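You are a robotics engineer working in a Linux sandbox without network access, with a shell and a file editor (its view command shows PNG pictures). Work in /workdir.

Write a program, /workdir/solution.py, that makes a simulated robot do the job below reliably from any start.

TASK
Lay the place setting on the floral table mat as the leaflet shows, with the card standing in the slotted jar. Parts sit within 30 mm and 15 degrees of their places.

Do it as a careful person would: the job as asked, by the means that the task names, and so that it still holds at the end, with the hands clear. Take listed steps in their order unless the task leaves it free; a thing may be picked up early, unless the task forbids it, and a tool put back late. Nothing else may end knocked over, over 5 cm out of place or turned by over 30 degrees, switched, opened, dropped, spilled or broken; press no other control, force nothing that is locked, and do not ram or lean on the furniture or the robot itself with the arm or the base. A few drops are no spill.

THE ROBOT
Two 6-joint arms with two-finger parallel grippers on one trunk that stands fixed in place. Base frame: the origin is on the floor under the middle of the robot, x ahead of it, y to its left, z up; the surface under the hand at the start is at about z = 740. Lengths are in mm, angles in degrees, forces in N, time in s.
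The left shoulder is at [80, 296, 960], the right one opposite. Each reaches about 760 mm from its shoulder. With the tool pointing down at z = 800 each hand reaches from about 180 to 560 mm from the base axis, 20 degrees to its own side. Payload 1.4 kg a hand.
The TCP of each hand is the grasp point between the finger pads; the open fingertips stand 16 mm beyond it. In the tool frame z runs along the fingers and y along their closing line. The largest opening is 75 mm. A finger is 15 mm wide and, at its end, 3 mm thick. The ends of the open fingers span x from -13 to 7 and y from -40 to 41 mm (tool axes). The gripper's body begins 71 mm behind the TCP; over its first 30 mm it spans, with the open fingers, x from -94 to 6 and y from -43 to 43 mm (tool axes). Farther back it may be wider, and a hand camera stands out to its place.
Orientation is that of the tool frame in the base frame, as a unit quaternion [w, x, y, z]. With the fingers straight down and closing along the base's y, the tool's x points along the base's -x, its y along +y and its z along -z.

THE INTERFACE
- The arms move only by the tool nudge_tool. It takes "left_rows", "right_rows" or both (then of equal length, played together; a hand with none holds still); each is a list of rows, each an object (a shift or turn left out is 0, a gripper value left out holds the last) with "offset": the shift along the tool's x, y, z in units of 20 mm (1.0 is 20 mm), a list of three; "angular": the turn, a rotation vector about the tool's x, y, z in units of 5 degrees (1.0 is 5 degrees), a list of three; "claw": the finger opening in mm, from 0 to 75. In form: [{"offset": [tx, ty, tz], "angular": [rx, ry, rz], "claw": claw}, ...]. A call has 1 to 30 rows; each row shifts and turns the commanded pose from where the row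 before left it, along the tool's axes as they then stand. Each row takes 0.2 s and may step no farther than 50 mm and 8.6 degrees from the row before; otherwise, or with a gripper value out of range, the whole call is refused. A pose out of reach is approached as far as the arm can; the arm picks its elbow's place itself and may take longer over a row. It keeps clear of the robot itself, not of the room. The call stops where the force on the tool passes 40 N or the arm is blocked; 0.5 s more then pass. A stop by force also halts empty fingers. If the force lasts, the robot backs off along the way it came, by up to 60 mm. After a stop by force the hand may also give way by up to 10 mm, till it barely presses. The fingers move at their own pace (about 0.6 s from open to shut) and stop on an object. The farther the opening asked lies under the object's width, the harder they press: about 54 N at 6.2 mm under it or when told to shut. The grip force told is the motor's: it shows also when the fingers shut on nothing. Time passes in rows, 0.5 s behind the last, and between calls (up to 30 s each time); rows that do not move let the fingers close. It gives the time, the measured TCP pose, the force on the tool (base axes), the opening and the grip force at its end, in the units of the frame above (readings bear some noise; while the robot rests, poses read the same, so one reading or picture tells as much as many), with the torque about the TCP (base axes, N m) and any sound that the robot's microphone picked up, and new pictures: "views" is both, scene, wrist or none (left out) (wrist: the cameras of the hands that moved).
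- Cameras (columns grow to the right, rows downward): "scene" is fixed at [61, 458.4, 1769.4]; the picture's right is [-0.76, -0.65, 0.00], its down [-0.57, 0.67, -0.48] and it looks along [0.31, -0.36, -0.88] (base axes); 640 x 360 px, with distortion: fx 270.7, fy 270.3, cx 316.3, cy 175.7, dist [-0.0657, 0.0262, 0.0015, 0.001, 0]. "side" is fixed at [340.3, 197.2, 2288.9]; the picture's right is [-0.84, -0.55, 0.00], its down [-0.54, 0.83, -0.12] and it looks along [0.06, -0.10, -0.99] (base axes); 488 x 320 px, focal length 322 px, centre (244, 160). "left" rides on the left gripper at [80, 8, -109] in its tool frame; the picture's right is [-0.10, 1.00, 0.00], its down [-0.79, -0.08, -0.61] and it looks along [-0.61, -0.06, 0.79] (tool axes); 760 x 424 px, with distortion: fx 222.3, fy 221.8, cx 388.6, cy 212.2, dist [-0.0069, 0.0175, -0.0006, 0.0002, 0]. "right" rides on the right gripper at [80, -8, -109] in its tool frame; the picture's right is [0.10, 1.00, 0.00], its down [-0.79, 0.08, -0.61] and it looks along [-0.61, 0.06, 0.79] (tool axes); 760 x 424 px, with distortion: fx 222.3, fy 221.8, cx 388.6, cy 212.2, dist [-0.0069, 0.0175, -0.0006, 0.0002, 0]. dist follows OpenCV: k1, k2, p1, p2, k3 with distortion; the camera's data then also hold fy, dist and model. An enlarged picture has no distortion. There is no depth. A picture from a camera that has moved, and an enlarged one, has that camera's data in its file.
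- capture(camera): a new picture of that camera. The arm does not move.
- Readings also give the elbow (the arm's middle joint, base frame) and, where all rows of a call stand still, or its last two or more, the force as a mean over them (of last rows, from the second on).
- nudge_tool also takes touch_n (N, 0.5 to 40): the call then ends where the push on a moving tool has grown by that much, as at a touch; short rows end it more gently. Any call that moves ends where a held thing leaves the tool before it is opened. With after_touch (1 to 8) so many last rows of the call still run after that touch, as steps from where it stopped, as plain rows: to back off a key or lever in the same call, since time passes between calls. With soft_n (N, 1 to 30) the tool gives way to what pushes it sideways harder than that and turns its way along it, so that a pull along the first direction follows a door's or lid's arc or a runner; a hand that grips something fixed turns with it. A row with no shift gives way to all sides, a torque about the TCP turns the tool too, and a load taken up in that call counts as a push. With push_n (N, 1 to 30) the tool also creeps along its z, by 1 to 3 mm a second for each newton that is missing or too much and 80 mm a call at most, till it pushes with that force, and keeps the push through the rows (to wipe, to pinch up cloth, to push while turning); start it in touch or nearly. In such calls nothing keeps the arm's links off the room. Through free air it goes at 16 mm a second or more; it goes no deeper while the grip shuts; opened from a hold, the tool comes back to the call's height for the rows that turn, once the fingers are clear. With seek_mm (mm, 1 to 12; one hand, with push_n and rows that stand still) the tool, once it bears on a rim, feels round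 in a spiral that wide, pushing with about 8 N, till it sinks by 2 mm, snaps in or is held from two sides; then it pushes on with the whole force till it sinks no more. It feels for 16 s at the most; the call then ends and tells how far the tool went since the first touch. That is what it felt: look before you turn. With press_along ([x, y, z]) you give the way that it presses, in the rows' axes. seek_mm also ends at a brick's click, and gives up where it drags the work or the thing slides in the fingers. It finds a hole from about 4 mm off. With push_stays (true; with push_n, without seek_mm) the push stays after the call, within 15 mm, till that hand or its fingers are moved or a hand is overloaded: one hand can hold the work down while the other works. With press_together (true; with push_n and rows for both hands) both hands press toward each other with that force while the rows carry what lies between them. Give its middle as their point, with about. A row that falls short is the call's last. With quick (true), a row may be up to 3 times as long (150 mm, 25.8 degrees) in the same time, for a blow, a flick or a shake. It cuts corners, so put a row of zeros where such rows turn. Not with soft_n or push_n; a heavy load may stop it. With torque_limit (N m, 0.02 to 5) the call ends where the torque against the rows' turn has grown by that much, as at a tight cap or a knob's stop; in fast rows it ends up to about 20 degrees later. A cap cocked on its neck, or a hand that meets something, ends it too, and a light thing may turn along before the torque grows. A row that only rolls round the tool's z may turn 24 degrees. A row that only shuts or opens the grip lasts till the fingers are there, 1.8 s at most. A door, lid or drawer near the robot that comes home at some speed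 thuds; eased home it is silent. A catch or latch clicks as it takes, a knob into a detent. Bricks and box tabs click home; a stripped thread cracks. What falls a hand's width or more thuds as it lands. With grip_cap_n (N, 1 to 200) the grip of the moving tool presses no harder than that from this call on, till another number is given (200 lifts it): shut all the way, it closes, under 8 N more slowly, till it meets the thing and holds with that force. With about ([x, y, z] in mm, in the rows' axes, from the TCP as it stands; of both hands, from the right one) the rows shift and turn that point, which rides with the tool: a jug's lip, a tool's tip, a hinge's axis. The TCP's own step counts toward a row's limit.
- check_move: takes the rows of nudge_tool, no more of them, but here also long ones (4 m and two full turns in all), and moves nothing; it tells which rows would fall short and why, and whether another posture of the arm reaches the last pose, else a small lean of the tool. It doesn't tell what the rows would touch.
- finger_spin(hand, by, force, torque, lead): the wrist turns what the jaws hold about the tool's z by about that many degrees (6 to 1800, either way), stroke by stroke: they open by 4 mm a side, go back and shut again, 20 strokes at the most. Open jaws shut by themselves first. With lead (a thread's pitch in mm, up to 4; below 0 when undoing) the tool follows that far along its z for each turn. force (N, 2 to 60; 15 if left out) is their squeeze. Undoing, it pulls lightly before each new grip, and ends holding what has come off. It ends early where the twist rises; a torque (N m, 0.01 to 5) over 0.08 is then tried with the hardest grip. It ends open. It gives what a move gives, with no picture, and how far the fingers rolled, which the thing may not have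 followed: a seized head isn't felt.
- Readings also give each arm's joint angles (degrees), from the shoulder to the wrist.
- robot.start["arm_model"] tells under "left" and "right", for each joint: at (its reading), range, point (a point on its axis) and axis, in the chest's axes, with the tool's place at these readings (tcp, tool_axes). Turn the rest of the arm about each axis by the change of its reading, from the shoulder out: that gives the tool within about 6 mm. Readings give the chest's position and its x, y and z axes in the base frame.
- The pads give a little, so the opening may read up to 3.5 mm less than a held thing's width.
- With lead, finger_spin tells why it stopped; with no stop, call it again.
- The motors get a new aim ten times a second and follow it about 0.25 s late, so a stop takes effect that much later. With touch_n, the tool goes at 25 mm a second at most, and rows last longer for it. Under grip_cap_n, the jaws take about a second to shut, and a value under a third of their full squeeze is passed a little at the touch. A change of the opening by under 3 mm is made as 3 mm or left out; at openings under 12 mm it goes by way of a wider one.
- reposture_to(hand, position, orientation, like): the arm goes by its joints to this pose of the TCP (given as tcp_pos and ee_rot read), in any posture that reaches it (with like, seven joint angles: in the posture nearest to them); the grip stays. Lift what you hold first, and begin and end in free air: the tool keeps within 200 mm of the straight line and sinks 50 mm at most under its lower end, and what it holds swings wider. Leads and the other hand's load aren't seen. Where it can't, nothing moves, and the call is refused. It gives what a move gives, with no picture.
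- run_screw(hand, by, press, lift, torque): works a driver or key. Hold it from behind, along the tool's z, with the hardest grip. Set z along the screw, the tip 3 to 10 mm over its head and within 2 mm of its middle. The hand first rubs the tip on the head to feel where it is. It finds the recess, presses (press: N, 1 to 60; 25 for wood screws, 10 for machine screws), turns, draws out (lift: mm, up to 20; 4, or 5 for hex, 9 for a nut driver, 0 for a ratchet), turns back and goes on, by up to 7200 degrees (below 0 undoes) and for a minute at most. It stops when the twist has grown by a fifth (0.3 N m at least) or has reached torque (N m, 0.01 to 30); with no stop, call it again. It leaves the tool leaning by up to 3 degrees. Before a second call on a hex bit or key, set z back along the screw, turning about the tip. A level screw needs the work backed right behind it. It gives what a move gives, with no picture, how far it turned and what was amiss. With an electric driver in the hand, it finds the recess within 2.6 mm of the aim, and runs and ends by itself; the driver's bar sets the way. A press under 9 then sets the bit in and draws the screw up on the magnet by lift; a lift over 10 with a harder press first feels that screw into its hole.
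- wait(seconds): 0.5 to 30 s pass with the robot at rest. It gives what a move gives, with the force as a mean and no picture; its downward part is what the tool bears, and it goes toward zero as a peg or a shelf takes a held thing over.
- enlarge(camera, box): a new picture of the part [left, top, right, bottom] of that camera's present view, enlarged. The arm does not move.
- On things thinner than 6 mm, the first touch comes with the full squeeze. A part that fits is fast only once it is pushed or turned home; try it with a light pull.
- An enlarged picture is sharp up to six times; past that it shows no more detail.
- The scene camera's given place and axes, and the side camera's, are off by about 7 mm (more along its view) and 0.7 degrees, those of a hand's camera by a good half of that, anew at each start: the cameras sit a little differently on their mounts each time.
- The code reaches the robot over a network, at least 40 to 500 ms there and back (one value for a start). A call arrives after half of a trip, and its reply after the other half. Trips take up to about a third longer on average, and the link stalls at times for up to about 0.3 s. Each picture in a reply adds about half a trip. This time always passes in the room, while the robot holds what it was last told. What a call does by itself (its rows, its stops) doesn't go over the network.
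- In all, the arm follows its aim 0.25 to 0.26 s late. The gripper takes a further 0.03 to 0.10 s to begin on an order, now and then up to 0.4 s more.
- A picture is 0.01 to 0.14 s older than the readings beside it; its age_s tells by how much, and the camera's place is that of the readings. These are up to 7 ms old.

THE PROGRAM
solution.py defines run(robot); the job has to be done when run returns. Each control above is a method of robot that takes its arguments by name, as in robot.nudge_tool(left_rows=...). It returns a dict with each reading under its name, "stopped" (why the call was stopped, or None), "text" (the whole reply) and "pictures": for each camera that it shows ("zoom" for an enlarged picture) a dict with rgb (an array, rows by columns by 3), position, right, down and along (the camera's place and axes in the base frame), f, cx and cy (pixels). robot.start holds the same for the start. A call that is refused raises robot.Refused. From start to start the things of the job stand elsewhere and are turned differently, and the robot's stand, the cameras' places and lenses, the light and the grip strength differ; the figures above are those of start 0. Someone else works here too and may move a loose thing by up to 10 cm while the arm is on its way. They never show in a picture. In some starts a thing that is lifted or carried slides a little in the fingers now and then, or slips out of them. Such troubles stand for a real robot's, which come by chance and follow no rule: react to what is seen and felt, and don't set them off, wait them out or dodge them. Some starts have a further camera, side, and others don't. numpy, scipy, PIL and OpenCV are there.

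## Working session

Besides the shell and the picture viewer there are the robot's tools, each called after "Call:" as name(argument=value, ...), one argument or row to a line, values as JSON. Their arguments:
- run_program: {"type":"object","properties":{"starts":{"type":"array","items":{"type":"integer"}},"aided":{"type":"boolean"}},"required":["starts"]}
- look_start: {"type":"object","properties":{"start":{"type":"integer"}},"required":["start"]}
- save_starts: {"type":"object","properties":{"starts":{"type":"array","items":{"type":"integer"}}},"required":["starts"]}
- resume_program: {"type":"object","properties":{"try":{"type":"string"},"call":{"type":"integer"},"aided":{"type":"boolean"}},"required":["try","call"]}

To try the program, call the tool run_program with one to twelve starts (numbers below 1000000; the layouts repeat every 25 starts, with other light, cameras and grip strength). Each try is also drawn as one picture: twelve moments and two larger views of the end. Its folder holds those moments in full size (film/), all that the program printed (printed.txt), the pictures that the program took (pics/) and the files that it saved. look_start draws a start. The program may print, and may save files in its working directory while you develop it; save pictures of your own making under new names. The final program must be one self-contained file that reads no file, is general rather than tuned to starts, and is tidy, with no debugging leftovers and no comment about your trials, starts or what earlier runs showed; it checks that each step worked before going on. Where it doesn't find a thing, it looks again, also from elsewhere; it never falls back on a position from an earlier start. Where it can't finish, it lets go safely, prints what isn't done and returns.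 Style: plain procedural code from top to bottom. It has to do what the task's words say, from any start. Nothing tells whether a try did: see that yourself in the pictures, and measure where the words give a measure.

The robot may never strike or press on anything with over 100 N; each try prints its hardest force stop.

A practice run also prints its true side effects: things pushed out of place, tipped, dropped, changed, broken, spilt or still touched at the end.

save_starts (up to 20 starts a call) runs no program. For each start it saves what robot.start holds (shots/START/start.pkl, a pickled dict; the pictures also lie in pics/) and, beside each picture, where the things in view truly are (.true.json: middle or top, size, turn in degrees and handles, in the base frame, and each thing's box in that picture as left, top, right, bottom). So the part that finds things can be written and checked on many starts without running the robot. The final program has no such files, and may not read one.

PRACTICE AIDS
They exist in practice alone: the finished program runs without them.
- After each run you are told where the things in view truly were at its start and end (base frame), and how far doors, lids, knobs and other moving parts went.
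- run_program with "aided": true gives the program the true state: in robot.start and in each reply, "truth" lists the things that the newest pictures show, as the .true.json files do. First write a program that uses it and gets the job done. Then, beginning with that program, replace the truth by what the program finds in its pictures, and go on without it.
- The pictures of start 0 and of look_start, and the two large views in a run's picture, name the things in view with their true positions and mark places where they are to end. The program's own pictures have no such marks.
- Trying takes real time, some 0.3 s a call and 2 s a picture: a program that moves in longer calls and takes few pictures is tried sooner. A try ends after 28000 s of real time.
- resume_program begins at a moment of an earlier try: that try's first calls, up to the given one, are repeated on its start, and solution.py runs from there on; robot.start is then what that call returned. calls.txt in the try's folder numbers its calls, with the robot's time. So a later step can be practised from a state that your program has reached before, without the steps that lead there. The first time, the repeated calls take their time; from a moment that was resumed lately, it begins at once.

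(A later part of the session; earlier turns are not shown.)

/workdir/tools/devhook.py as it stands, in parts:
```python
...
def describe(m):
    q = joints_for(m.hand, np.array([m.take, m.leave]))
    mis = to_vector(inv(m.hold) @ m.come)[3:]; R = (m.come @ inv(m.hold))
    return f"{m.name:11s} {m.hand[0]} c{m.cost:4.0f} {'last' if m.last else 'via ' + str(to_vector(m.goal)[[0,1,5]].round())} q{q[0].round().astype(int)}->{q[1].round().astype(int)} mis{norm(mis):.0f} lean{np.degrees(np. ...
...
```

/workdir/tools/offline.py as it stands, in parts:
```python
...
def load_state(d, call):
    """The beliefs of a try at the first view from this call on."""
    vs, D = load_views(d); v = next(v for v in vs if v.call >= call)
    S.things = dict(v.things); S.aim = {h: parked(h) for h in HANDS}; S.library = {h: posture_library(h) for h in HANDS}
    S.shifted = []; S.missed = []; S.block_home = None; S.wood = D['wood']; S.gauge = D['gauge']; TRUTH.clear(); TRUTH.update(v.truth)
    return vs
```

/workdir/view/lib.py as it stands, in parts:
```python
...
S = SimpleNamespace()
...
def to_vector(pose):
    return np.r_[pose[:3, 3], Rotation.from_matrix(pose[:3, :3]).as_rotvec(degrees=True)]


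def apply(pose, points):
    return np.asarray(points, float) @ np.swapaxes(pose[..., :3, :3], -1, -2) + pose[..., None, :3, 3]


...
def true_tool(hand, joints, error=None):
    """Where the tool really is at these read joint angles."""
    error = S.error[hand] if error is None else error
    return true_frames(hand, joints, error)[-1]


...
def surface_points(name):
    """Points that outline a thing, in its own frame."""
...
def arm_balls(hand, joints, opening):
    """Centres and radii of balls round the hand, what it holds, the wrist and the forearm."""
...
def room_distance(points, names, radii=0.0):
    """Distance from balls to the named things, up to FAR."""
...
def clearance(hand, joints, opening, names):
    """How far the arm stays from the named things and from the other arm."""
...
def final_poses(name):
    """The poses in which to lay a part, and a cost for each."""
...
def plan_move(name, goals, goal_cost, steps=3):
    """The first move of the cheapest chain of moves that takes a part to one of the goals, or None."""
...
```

Call:
run_program(
  starts=[191,116,139,31],
  aided=true,
)

```text
start 191: the program ran to its end; ended at 121 s after 44 calls; force stops 0; side effects: none; picture: runs/042_start191/film.png
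truly, at the start (base frame, mm): blue-rimmed plate middle [286.0, 332.0, 780.0], turned -89.0 degrees; small lattice plate middle [289.0, -397.0, 780.0], turned -99.0 degrees; blue floral bowl middle [527.0, -450.0, 774.0], turned 131.0 degrees; bamboo fork middle [482.0, 346.0, 764.0], turned -15.0 degrees; bamboo spoon middle [700.0, 288.0, 746.0], turned -171.0 degrees; green glass middle [465.0, -600.0, 790.0], turned -106.0 degrees; slotted jar middle [619.0, 511.0, 761.0], turned -129.0 degrees; green-edged card middle [614.0, 244.0, 774.0], turned -88.0 degrees; plate riser middle [289.0, -397.0, 755.0], turned -99.0 degrees; cutlery rest middle [516.0, 378.0, 749.0], turned -92.0 degrees; floral table mat middle [366.0, -50.0, 742.0], turned -90.0 degrees; card block middle [614.0, 244.0, 750.0], turned -88.0 degrees; place setting leaflet middle [698.0, -50.0, 873.0], turned -81.0 degrees
truly, at the end (base frame, mm): blue-rimmed plate middle [344.0, -48.0, 755.0], turned -91.0 degrees; small lattice plate middle [289.0, -397.0, 780.0], turned -99.0 degrees; blue floral bowl middle [527.0, -450.0, 774.0], turned 131.0 degrees; bamboo fork middle [482.0, 346.0, 764.0], turned -15.0 degrees; bamboo spoon middle [305.0, 146.0, 751.0], turned 90.0 degrees; green glass middle [465.0, -600.0, 790.0], turned -106.0 degrees; slotted jar middle [619.0, 511.0, 761.0], turned -129.0 degrees; green-edged card middle [585.0, 242.0, 774.0], turned -103.0 degrees; plate riser middle [286.0, 332.0, 755.0], turned -89.0 degrees; card block middle [584.0, 243.0, 750.0], turned -103.0 degrees; floral table mat middle [366.0, -50.0, 742.0], turned -90.0 degrees; cutlery rest middle [516.0, 378.0, 749.0], turned -92.0 degrees; plate riser middle [289.0, -397.0, 755.0], turned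 -99.0 degrees; place setting leaflet middle [698.0, -50.0, 873.0], turned -81.0 degrees

start 116: the program ran to its end; ended at 130 s after 41 calls; force stops 0; side effects: none; picture: runs/042_start116/film.png
truly, at the start (base frame, mm): blue-rimmed plate middle [286.0, 332.0, 780.0], turned -89.0 degrees; small lattice plate middle [289.0, -397.0, 780.0], turned -99.0 degrees; blue floral bowl middle [527.0, -450.0, 774.0], turned 131.0 degrees; bamboo fork middle [482.0, 346.0, 764.0], turned -15.0 degrees; bamboo spoon middle [700.0, 288.0, 746.0], turned -171.0 degrees; green glass middle [465.0, -600.0, 790.0], turned -106.0 degrees; slotted jar middle [619.0, 511.0, 761.0], turned -129.0 degrees; green-edged card middle [614.0, 244.0, 774.0], turned -88.0 degrees; cutlery rest middle [516.0, 378.0, 749.0], turned -92.0 degrees; floral table mat middle [366.0, -50.0, 742.0], turned -90.0 degrees; card block middle [614.0, 244.0, 750.0], turned -88.0 degrees; place setting leaflet middle [698.0, -50.0, 873.0], turned -81.0 degrees
truly, at the end (base frame, mm): blue-rimmed plate middle [342.0, -50.0, 755.0], turned -90.0 degrees; small lattice plate middle [289.0, -397.0, 780.0], turned -99.0 degrees; blue floral bowl middle [527.0, -450.0, 774.0], turned 131.0 degrees; bamboo fork middle [482.0, 346.0, 764.0], turned -15.0 degrees; bamboo spoon middle [296.0, 146.0, 751.0], turned 90.0 degrees; green glass middle [465.0, -600.0, 790.0], turned -106.0 degrees; slotted jar middle [619.0, 511.0, 761.0], turned -129.0 degrees; green-edged card middle [563.0, 233.0, 774.0], turned -107.0 degrees; plate riser middle [286.0, 332.0, 755.0], turned -89.0 degrees; floral table mat middle [366.0, -50.0, 742.0], turned -90.0 degrees; card block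 middle [563.0, 234.0, 750.0], turned -107.0 degrees; cutlery rest middle [516.0, 378.0, 749.0], turned -92.0 degrees; place setting leaflet middle [698.0, -50.0, 873.0], turned -81.0 degrees

start 139: the program ran to its end; ended at 120 s after 46 calls; force stops 0; side effects: none; picture: runs/042_start139/film.png
truly, at the start (base frame, mm): blue-rimmed plate middle [318.0, 407.0, 780.0], turned -74.0 degrees; small lattice plate middle [289.0, -357.0, 780.0], turned -103.0 degrees; blue floral bowl middle [505.0, -322.0, 774.0], turned -90.0 degrees; bamboo fork middle [676.0, 529.0, 746.0], turned 6.0 degrees; bamboo spoon middle [532.0, 549.0, 764.0], turned -179.0 degrees; green glass middle [624.0, -468.0, 790.0], turned 5.0 degrees; slotted jar middle [536.0, 336.0, 761.0], turned -82.0 degrees; green-edged card middle [621.0, 344.0, 774.0], turned -113.0 degrees; plate riser middle [318.0, 407.0, 755.0], turned -74.0 degrees; floral table mat middle [366.0, 50.0, 742.0], turned -90.0 degrees; cutlery rest middle [558.0, 513.0, 749.0], turned -92.0 degrees; card block middle [621.0, 344.0, 750.0], turned -113.0 degrees; plate riser middle [289.0, -357.0, 755.0], turned -103.0 degrees
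truly, at the end (base frame, mm): blue-rimmed plate middle [347.0, 49.0, 755.0], turned -82.0 degrees; small lattice plate middle [289.0, -357.0, 780.0], turned -103.0 degrees; blue floral bowl middle [505.0, -322.0, 774.0], turned -90.0 degrees; bamboo fork middle [447.0, 458.0, 746.0], turned 31.0 degrees; bamboo spoon middle [532.0, 549.0, 764.0], turned -179.0 degrees; green glass middle [624.0, -468.0, 790.0], turned 5.0 degrees; slotted jar middle [536.0, 336.0, 761.0], turned -82.0 degrees; green-edged card middle [621.0, 344.0, 774.0], turned -113.0 degrees; plate riser middle [318.0, 407.0, 755.0], turned -74.0 degrees; cutlery rest middle [558.0, 513.0, 749.0], turned -92.0 degrees; card block middle [621.0, 344.0, 750.0], turned -113.0 degrees; plate riser middle [289.0, -357.0, 755.0], turned -103.0 degrees; floral table mat middle [366.0, 50.0, 742.0], turned -90.0 degrees

start 31: the program ran to its end; ended at 204 s after 64 calls; force stops 0; side effects: none; picture: runs/042_start31/film.png
truly, at the start (base frame, mm): blue-rimmed plate middle [298.0, 384.0, 780.0], turned -118.0 degrees; small lattice plate middle [298.0, -300.0, 780.0], turned -85.0 degrees; blue floral bowl middle [497.0, -302.0, 774.0], turned 177.0 degrees; bamboo fork middle [589.0, 510.0, 764.0], turned -164.0 degrees; bamboo spoon middle [660.0, 565.0, 754.0], turned -173.0 degrees; green glass middle [349.0, -480.0, 790.0], turned 44.0 degrees; slotted jar middle [535.0, 337.0, 761.0], turned -109.0 degrees; green-edged card middle [658.0, 340.0, 774.0], turned -85.0 degrees; plate riser middle [298.0, -300.0, 755.0], turned -85.0 degrees; floral table mat middle [366.0, 50.0, 742.0], turned -90.0 degrees
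truly, at the end (base frame, mm): blue-rimmed plate middle [345.0, 49.0, 755.0], turned -120.0 degrees; small lattice plate middle [298.0, -300.0, 780.0], turned -85.0 degrees; blue floral bowl middle [497.0, -302.0, 774.0], turned 177.0 degrees; bamboo fork middle [589.0, 510.0, 764.0], turned -164.0 degrees; bamboo spoon middle [660.0, 565.0, 754.0], turned -173.0 degrees; green glass middle [349.0, -480.0, 790.0], turned 44.0 degrees; slotted jar middle [535.0, 337.0, 761.0], turned -109.0 degrees; green-edged card middle [658.0, 340.0, 774.0], turned -85.0 degrees; plate riser middle [298.0, 384.0, 755.0], turned -118.0 degrees; card block middle [658.0, 340.0, 750.0], turned -85.0 degrees; cutlery rest middle [616.0, 515.0, 749.0], turned -74.0 degrees; floral table mat middle [366.0, 50.0, 742.0], turned -90.0 degrees; place setting leaflet middle [682.0, 52.0, 873.0], turned -91.0 degrees
Traceback (most recent call last):
  File "solution.py", line 2035, in run
    try: main(robot)
         ~~~~^^^^^^^
  File "solution.py", line 2086, in run
    locate(name)
    ~~~~~~^^^^^^
  File "solution.py", line 1189, in locate
    if name in CUTLERY and apart(S.things[name], S.things["rest"]) < 160:
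                                                 ~~~~~~~~^^^^^^^^
KeyError: 'rest'
```

```bash
cd /workdir; for s in 191 116 139 31; do echo == $s; grep -a -E 'plan_move|^take|PEEK|z axis|glance|FAIL|Error|search.*(spoon|fork)' runs/042_start$s/log.txt | grep -av 'big plate' | cut -c1-170; done
```

```text
== 191
search @27 spoon v2 0.74 seen1.0 [705 287 740 -82] err[0 6 0] yaw-0 next[0.31, 0.27] (4s)
plan_move @27 spoon       l c 119 via [299. 148. 179.] q[  6  75  47  29 -12 -93]->[ -7  39 117  14  33 -16] mis0 lean0 at[-79. -10.  20.] out0 (9s)
glance @33 spoon 0.69 seen0.5 moved[-1.  1.] [704 288 740 -82] err[-1  6  0] yaw-0 (0s)
   PEEK before spoon ([700.0, 288.0, 746.0], 'yaw', -171.0, 'tilt', 0, [740.0, 753.0])
   z axis [ 0.6  0.3 -0.8] y axis [-0.8 -0.1 -0.6] take [682.9 364.6 759.8]
take @38 spoon True width 11.0 (0s)
   PEEK after spoon ([713.0, 289.0, 747.0], 'yaw', -172.0, 'tilt', 3, [739.0, 754.0])
== 116
search @28 spoon v2 0.71 seen1.0 [704 289 740 -82] err[0 5 0] yaw-0 next[0.52, 0.2] (6s)
plan_move @28 spoon       l c 114 via [299. 150. 179.] q[  5  76  45  29  -2 -94]->[ -8  39 117  26  35  -9] mis0 lean0 at[-34.  -9.  19.] out0 (8s)
glance @30 spoon 0.79 seen0.8 moved[-3.  2.] [701 291 740 -82] err[-3  7  0] yaw-0 (1s)
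   PEEK before spoon ([700.0, 288.0, 746.0], 'yaw', -171.0, 'tilt', 0, [740.0, 753.0])
   z axis [ 0.6  0.1 -0.8] y axis [-0.8 -0.1 -0.6] take [687.6 323.2 759. ]
take @35 spoon True width 11.3 (0s)
   PEEK after spoon ([708.0, 289.0, 747.0], 'yaw', -172.0, 'tilt', 5, [738.0, 756.0])
== 139
search @33 fork v2 0.79 seen1.0 [680 527 740  97] err[3 0 0] yaw1 next[0.36] (3s)
plan_move @33 fork        l c  62 via [447. 447. 120.] q[14 80 36 34 -7 97]->[  5  39 119  -1 -22  67] mis0 lean0 at[-13.   8.  20.] out0 (10s)
glance @36 fork 0.79 seen0.9 moved[ 1. -3.] [682 523 740  96] err[ 5 -3  0] yaw0 (0s)
   PEEK before fork ([676.0, 529.0, 746.0], 'yaw', 6.0, 'tilt', 0, [740.0, 753.0])
   z axis [ 0.5  0.2 -0.8] y axis [0.9 0.1 0.5] take [675.1 510.2 759.5]
take @41 fork True width 11.2 (0s)
   PEEK after fork ([690.0, 533.0, 747.0], 'yaw', 7.0, 'tilt', 8, [738.0, 756.0])
== 31
KeyError: 'rest'
```

```bash
cd /workdir; for s in 116 191; do n=$(grep -a -n 'plan_move.*spoon' runs/042_start$s/log.txt | head -1| cut -d: -f1); tail -n +$n runs/042_start$s/log.txt | grep -av enlarge| cut -c1-170; done; ls runs/042_start116/film runs/042_start116/pics | tr '\n' ' '
cat > /tmp/c.py <<'E'
exec(open('/workdir/tools/offline.py').read())
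load_state('runs/042_start116', 28)
print({n: to_vector(S.things[n])[[0,1,2,5]].round().tolist() for n in ('card','block','spoon','rest','fork')})
m = plan_move('spoon', *final_poses('spoon'), 2); print(describe(m))
pose = S.things.pop('spoon'); S.load = SimpleNamespace(hand='left', name='spoon', pose=inv(m.hold))
for q in m.way[::2]:
    P = true_tool('left', q) @ S.load.pose
    pts = apply(P, surface_points('spoon'))
    c, r = arm_balls('left', q, 13)
    print(to_vector(P).round(), 'spoon-card', room_distance(pts, ['card']).min().round(), 'spoon-block', room_distance(pts, ['block']).min().round(), 'arm', clearance('left', q, 13, ['card', 'block']).round())
E
python3 /tmp/c.py
```

```text
plan_move @28 spoon       l c 114 via [299. 150. 179.] q[  5  76  45  29  -2 -94]->[ -8  39 117  26  35  -9] mis0 lean0 at[-34.  -9.  19.] out0 (8s)
#29 t104 l n11 [663.6 317.4 796.1] miss [-0.7  0.   0.5] q [  5.  63.  63.  24.  -3. -94.] F [-0.4, 0.2, 0.0] op 30.4 0.0   
glance @30 spoon 0.79 seen0.8 moved[-3.  2.] [701 291 740 -82] err[-3  7  0] yaw-0 (1s)
#31 t106 l n1 [659.4 319.  793.1] miss [-2.2 -0.4 -2.5] q [  5.  62.  66.  23.  -2. -94.] F [1.8, -0.5, -0.9] op 30.4 0.0   
#32 capture {'camera': 'side'}
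   PEEK before spoon ([700.0, 288.0, 746.0], 'yaw', -171.0, 'tilt', 0, [740.0, 753.0])
   z axis [ 0.6  0.1 -0.8] y axis [-0.8 -0.1 -0.6] take [687.6 323.2 759. ]
#33 t110 l n12 [688.7 323.  767.8] miss [ 1.  -0.1  8.8] q [  5.  74.  47.  29.  -2. -94.] F [-8.0, -1.4, 3.9] op 30.4 0.8   
#34 t112 l n5 [691.7 323.5 765.7] miss [ 4.   0.3 14.6] q [  5.  75.  47.  27.  -2. -94.] F [-3.6, -0.4, 4.1] op 20.4 0.1   
#35 t113 l n1 [693.6 323.8 765.6] miss [ 5.9  0.6 14.6] q [  5.  75.  46.  27.  -2. -94.] F [-0.4, -0.6, 1.5] op 11.3 54.0 {'grip_cap_n': 200}  
take @35 spoon True width 11.3 (0s)
#36 capture {'camera': 'side'}
   PEEK after spoon ([708.0, 289.0, 747.0], 'yaw', -172.0, 'tilt', 5, [738.0, 756.0])
#37 t120 l n30 [451.1 217.8 847.9] miss [116.9  59.2  59. ] q [  3.  34. 101.  32.  31. -34.] F [2.3, 1.3, -0.6] op 11.3 53.7   
#38 t124 l n15 [332.9 156.3 790.3] miss [-1.2 -2.2  1.4] q [ -8.  34. 117.  30.  35. -10.] F [0.5, 0.8, 0.4] op 11.3 54.6   
#39 t127 l n7 [333.8 155.6 767.3] miss [ 0.4 -3.1  3.3] q [ -8.  39. 117.  26.  36. -10.] F [-1.8, -0.1, 4.0] op 11.3 54.2   
#40 t128 l n1 [334.3 152.4 770.6] miss [ 0.9 -6.2  6.5] q [ -8.  38. 117.  26.  37. -10.] F [-0.6, 0.3, 3.7] op 30.1 0.1   
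#41 t130 l n7 [333.4 182.6 802.2] miss [-0.5 -2.5  1.8] q [ -3.  33. 116.  36.  36.  -5.] F [0.2, 0.0, -0.2] op 30.2 0.1   
plan_move @27 spoon       l c 119 via [299. 148. 179.] q[  6  75  47  29 -12 -93]->[ -7  39 117  14  33 -16] mis0 lean0 at[-79. -10.  20.] out0 (9s)
#28 t93 l n14 [661.  353.  798.4] miss [1.8 0.8 2.7] q [  5.  62.  64.  25. -13. -93.] F [1.3, 0.3, 0.0] op 30.2 0.0   
#29 t94 l n2 [658.7 352.5 794.1] miss [-0.6  0.3 -1.6] q [  5.  62.  64.  24. -13. -94.] F [0.3, 0.5, 0.4] op 30.2 0.1   
#30 t95 l n2 [658.2 352.2 792.7] miss [-1. -0. -3.] q [  5.  63.  63.  25. -13. -94.] F [-3.4, -0.2, 2.0] op 30.2 0.2   
#31 t96 l n2 [659.9 351.2 794.1] miss [ 0.6 -1.  -1.6] q [  5.  63.  64.  24. -13. -93.] F [2.6, -0.3, -0.3] op 30.2 0.0   
#32 t97 l n2 [657.1 353.5 793.7] miss [-2.2  1.3 -2. ] q [  5.  62.  64.  25. -13. -93.] F [-4.2, -0.4, 1.8] op 30.2 0.1   
glance @33 spoon 0.69 seen0.5 moved[-1.  1.] [704 288 740 -82] err[-1  6  0] yaw-0 (0s)
#34 t99 l n1 [659.1 353.7 796.6] miss [0.6 1.  0.9] q [  5.  62.  64.  24. -13. -93.] F [1.6, 0.1, -0.6] op 30.2 0.1   
#35 capture {'camera': 'side'}
   PEEK before spoon ([700.0, 288.0, 746.0], 'yaw', -171.0, 'tilt', 0, [740.0, 753.0])
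   z axis [ 0.6  0.3 -0.8] y axis [-0.8 -0.1 -0.6] take [682.9 364.6 759.8]
#36 t102 l n12 [683.3 363.3 771. ] miss [ 0.3 -1.3 11.1] q [  6.  74.  47.  30. -12. -93.] F [-7.9, -1.3, 3.8] op 30.2 0.4   
#37 t104 l n5 [687.6 364.2 768. ] miss [ 4.6 -0.4 16.1] q [  6.  74.  47.  28. -12. -93.] F [-5.0, -0.4, 4.5] op 20.4 0.0   
#38 t105 l n1 [690.7 364.4 767.8] miss [ 7.7 -0.3 16. ] q [  6.  75.  47.  27. -12. -93.] F [-0.6, -1.0, 1.8] op 11.0 53.9 {'grip_cap_n': 200}  
take @38 spoon True width 11.0 (0s)
#39 capture {'camera': 'side'}
   PEEK after spoon ([713.0, 289.0, 747.0], 'yaw', -172.0, 'tilt', 3, [739.0, 754.0])
#40 t112 l n30 [489.5 242.9 846.7] miss [111.3  86.2  56.8] q [  5.  35. 100.  24.  26. -37.] F [-0.9, -0.4, -0.4] op 11.0 54.2   
#41 t116 l n15 [379.4 157.4 788.9] miss [ 1.3  0.7 -1. ] q [ -7.  35. 116.  19.  34. -16.] F [-1.5, -0.2, 0.9] op 11.0 53.6   
#42 t118 l n7 [380.5 156.  769.8] miss [ 2.4 -0.7  5. ] q [ -7.  38. 116.  14.  34. -16.] F [0.2, 1.0, 3.1] op 11.0 53.7   
#43 t119 l n1 [380.5 152.7 772.9] miss [ 2.5 -3.9  8. ] q [ -7.  38. 116.  14.  35. -16.] F [0.2, 0.7, 2.8] op 30.0 0.1   
#44 t121 l n7 [370.1 181.4 801. ] miss [-0.1 -1.3  0.2] q [ -3.  32. 117.  23.  35. -11.] F [0.3, 0.1, -1.1] op 30.0 0.2   
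runs/042_start116/film: 00_0s.png 01_11s.png 02_18s.png 03_32s.png 04_44s.png 05_59s.png 06_64s.png 07_77s.png 08_85s.png 09_110s.png 10_120s.png 11_130s.png  runs/042_start116/pics: 000_left.json 000_left.png 000_right.json 000_right.png 000_scene.json 000_scene.png 000_side.json 000_side.png 006_left.json 006_left.png 010_left.json 010_left.png 015_zoom.json 015_zoom.png 029_left.json 029_left.png 034_left.json 034_left.png 037_zoom.json 037_zoom.png 040_zoom.json 040_zoom.png 043_zoom.json 043_zoom.png 045_side.json 045_side.png 050_side.json 050_side.png {'card': [618.0, 240.0, 746.0, 1.0], 'block': [618.0, 240.0, 740.0, 1.0], 'spoon': [704.0, 283.0, 740.0, -82.0], 'rest': [521.0, 376.0, 740.0, -3.0], 'fork': [487.0, 344.0, 758.0, 74.0]}
spoon       l c 120 via [401. 399. -91.] q[  4  76  46  28  -3 -94]->[ 34  34 133 -12  19 -61] mis0 lean0 at[-34.  -9.  19.]
[704. 283. 773.   0.  -0. -82.] spoon-card 40.0 spoon-block 40.0 arm 25.0
[704. 283. 816.   0.  -0. -82.] spoon-card 40.0 spoon-block 40.0 arm 40.0
[703. 284. 825.   0.  -0. -82.] spoon-card 40.0 spoon-block 40.0 arm 40.0
[690. 289. 825.   0.  -0. -82.] spoon-card 40.0 spoon-block 40.0 arm 40.0
[660. 300. 825.   0.  -0. -83.] spoon-card 35.0 spoon-block 40.0 arm 35.0
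[618. 316. 825.   0.  -0. -84.] spoon-card 24.0 spoon-block 40.0 arm 24.0
[570. 335. 825.   0.  -0. -86.] spoon-card 31.0 spoon-block 40.0 arm 31.0
[519. 354. 825.   0.  -0. -87.] spoon-card 40.0 spoon-block 40.0 arm 40.0
[472. 372. 825.   0.  -0. -89.] spoon-card 40.0 spoon-block 40.0 arm 40.0
[435. 386. 825.   0.  -0. -90.] spoon-card 40.0 spoon-block 40.0 arm 40.0
[410. 396. 825.   0.  -0. -90.] spoon-card 40.0 spoon-block 40.0 arm 40.0
[402. 399. 825.   0.  -0. -91.] spoon-card 40.0 spoon-block 40.0 arm 40.0
[402. 399. 795.   0.  -0. -91.] spoon-card 40.0 spoon-block 40.0 arm 40.0
[402. 399. 765.   0.  -0. -91.] spoon-card 40.0 spoon-block 40.0 arm 40.0
```

```bash
cd /workdir; ls runs/042_start191/film; python3 - <<'E'
import cv2,numpy as np,glob
fs=sorted(glob.glob('runs/042_start116/film/*'))[-3:-1]+sorted(glob.glob('runs/042_start191/film/*'))[-3:-1]
ims=[cv2.imread(f) for f in fs]; print([i.shape for i in ims])
ims=[cv2.resize(i[40:260,110:430],None,fx=2.4,fy=2.4,interpolation=cv2.INTER_CUBIC) for i in ims]
cv2.imwrite('view/a.png',np.vstack([np.hstack(ims[:2]),np.hstack(ims[2:])]))
E
```

```text
00_0s.png
01_5s.png
02_20s.png
03_26s.png
04_39s.png
05_44s.png
06_63s.png
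07_70s.png
08_99s.png
09_105s.png
10_119s.png
11_121s.png
[(400, 640, 3), (400, 640, 3), (400, 640, 3), (400, 640, 3)]
```

View /workdir/view/a.png

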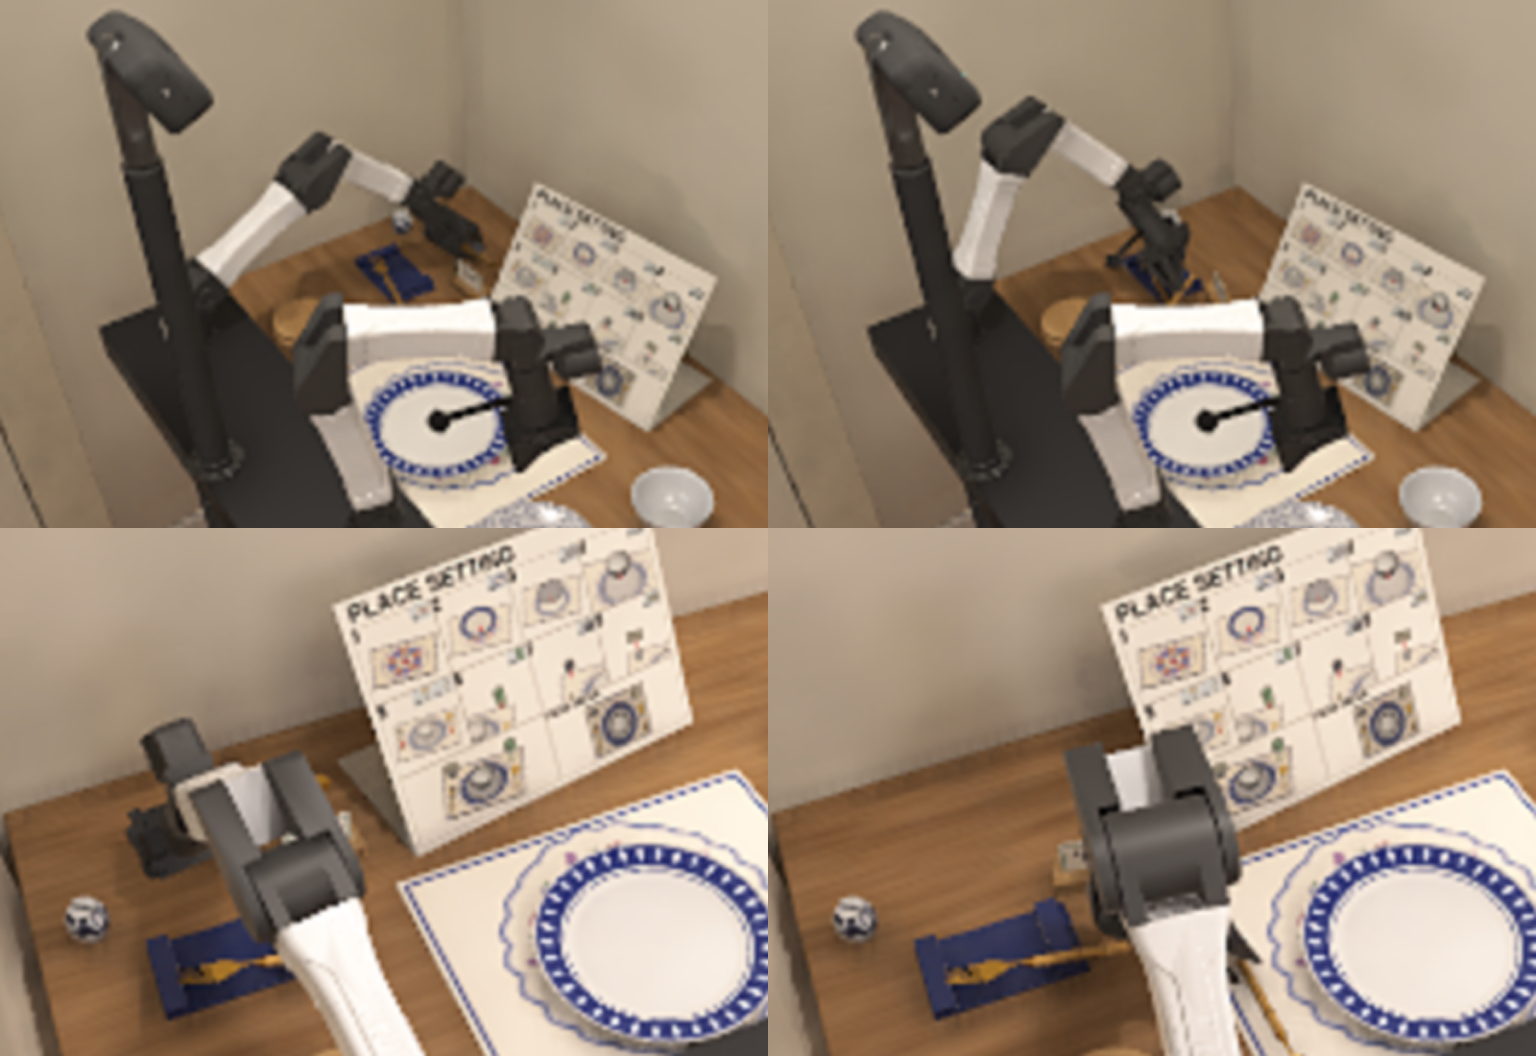

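```bash
cd /workdir; ls; ls src tools; wc -l src/*; diff -r src src_good3
```

```text
build.sh
old_calib
pics
runs
shots
solution.py
src
src_bak1
src_good1
src_good2
src_good3
start0
tools
view
src:
10_base.py
20_room.py
30_motion.py
40_camera.py
45_look.py
50_see.py
55_find.py
60_plan.py
70_handle.py
80_clear.py
85_start.py
90_task.py

tools:
calviews.py
data.py
devhook.py
fit2.py
fitmodel.py
groups.py
handview.py
jumps.py
lib0.py
lib1.py
main_cal.py
main_cal2.py
main_cal3.py
main_card.py
main_card2.py
main_fric.py
main_full.py
main_grip.py
main_jar.py
main_lean.py
main_phys.py
main_q.py
main_spoon.py
main_survey.py
matfit.py
mont.py
offline.py
plan_all.py
rooms.py
sub.py
summ.py
summ2.py
tmpl.py
tmpl2.py
viewerr.py
zm.py
  230 src/10_base.py
  137 src/20_room.py
  202 src/30_motion.py
  216 src/40_camera.py
   69 src/45_look.py
  262 src/50_see.py
  120 src/55_find.py
  341 src/60_plan.py
  178 src/70_handle.py
   89 src/80_clear.py
   26 src/85_start.py
   73 src/90_task.py
 1943 total
diff -r src/60_plan.py src_good3/60_plan.py
36,37c36,37
<         leans = (-36, -30, -24, -18, -9, 0, 9, 18, 24, 30, 36)
<         rows = grid(sides, (-82, -58, -34, -10), zero, [6.5], leans, np.arange(-52.5, 53, 10.5), zero, (-30, -15, 0, 15, 30), zero)
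---
>         rows = grid(sides, (-82, -58, -34, -10), zero, [6.5], (-24, -18, -9, 0, 9, 18, 24), np.arange(-52.5, 53, 10.5), zero,
>                     (-30, -15, 0, 15, 30), zero)
49,51c49
<         # The more the fingers lean and twist, the more likely the upper one is to shut over the round handle.
<         slant = np.abs(lean) + np.abs(twist) / 2
<         cost += lean ** 2 / 30 + np.abs(np.abs(x) - 10) / 8 + np.where(slant < 40, 6 * np.maximum(slant - 32, 0), np.inf)
---
>         cost += lean ** 2 / 30 + np.abs(np.abs(x) - 10) / 8
diff -r src/70_handle.py src_good3/70_handle.py
58c58
<     reached = reached and norm(aim_miss(hand)[:3]) < (16 if name in CUTLERY else 12)
---
>     reached = reached and norm(aim_miss(hand)[:3]) < 12
69,71d68
<         # Empty fingers come away shut: opened beside a handle, they would push it off.
<         if name in CUTLERY and opening_now(hand) < 1:
<             glide(hand, backed(name, move.take), 7, trim=S.trim[hand])
```

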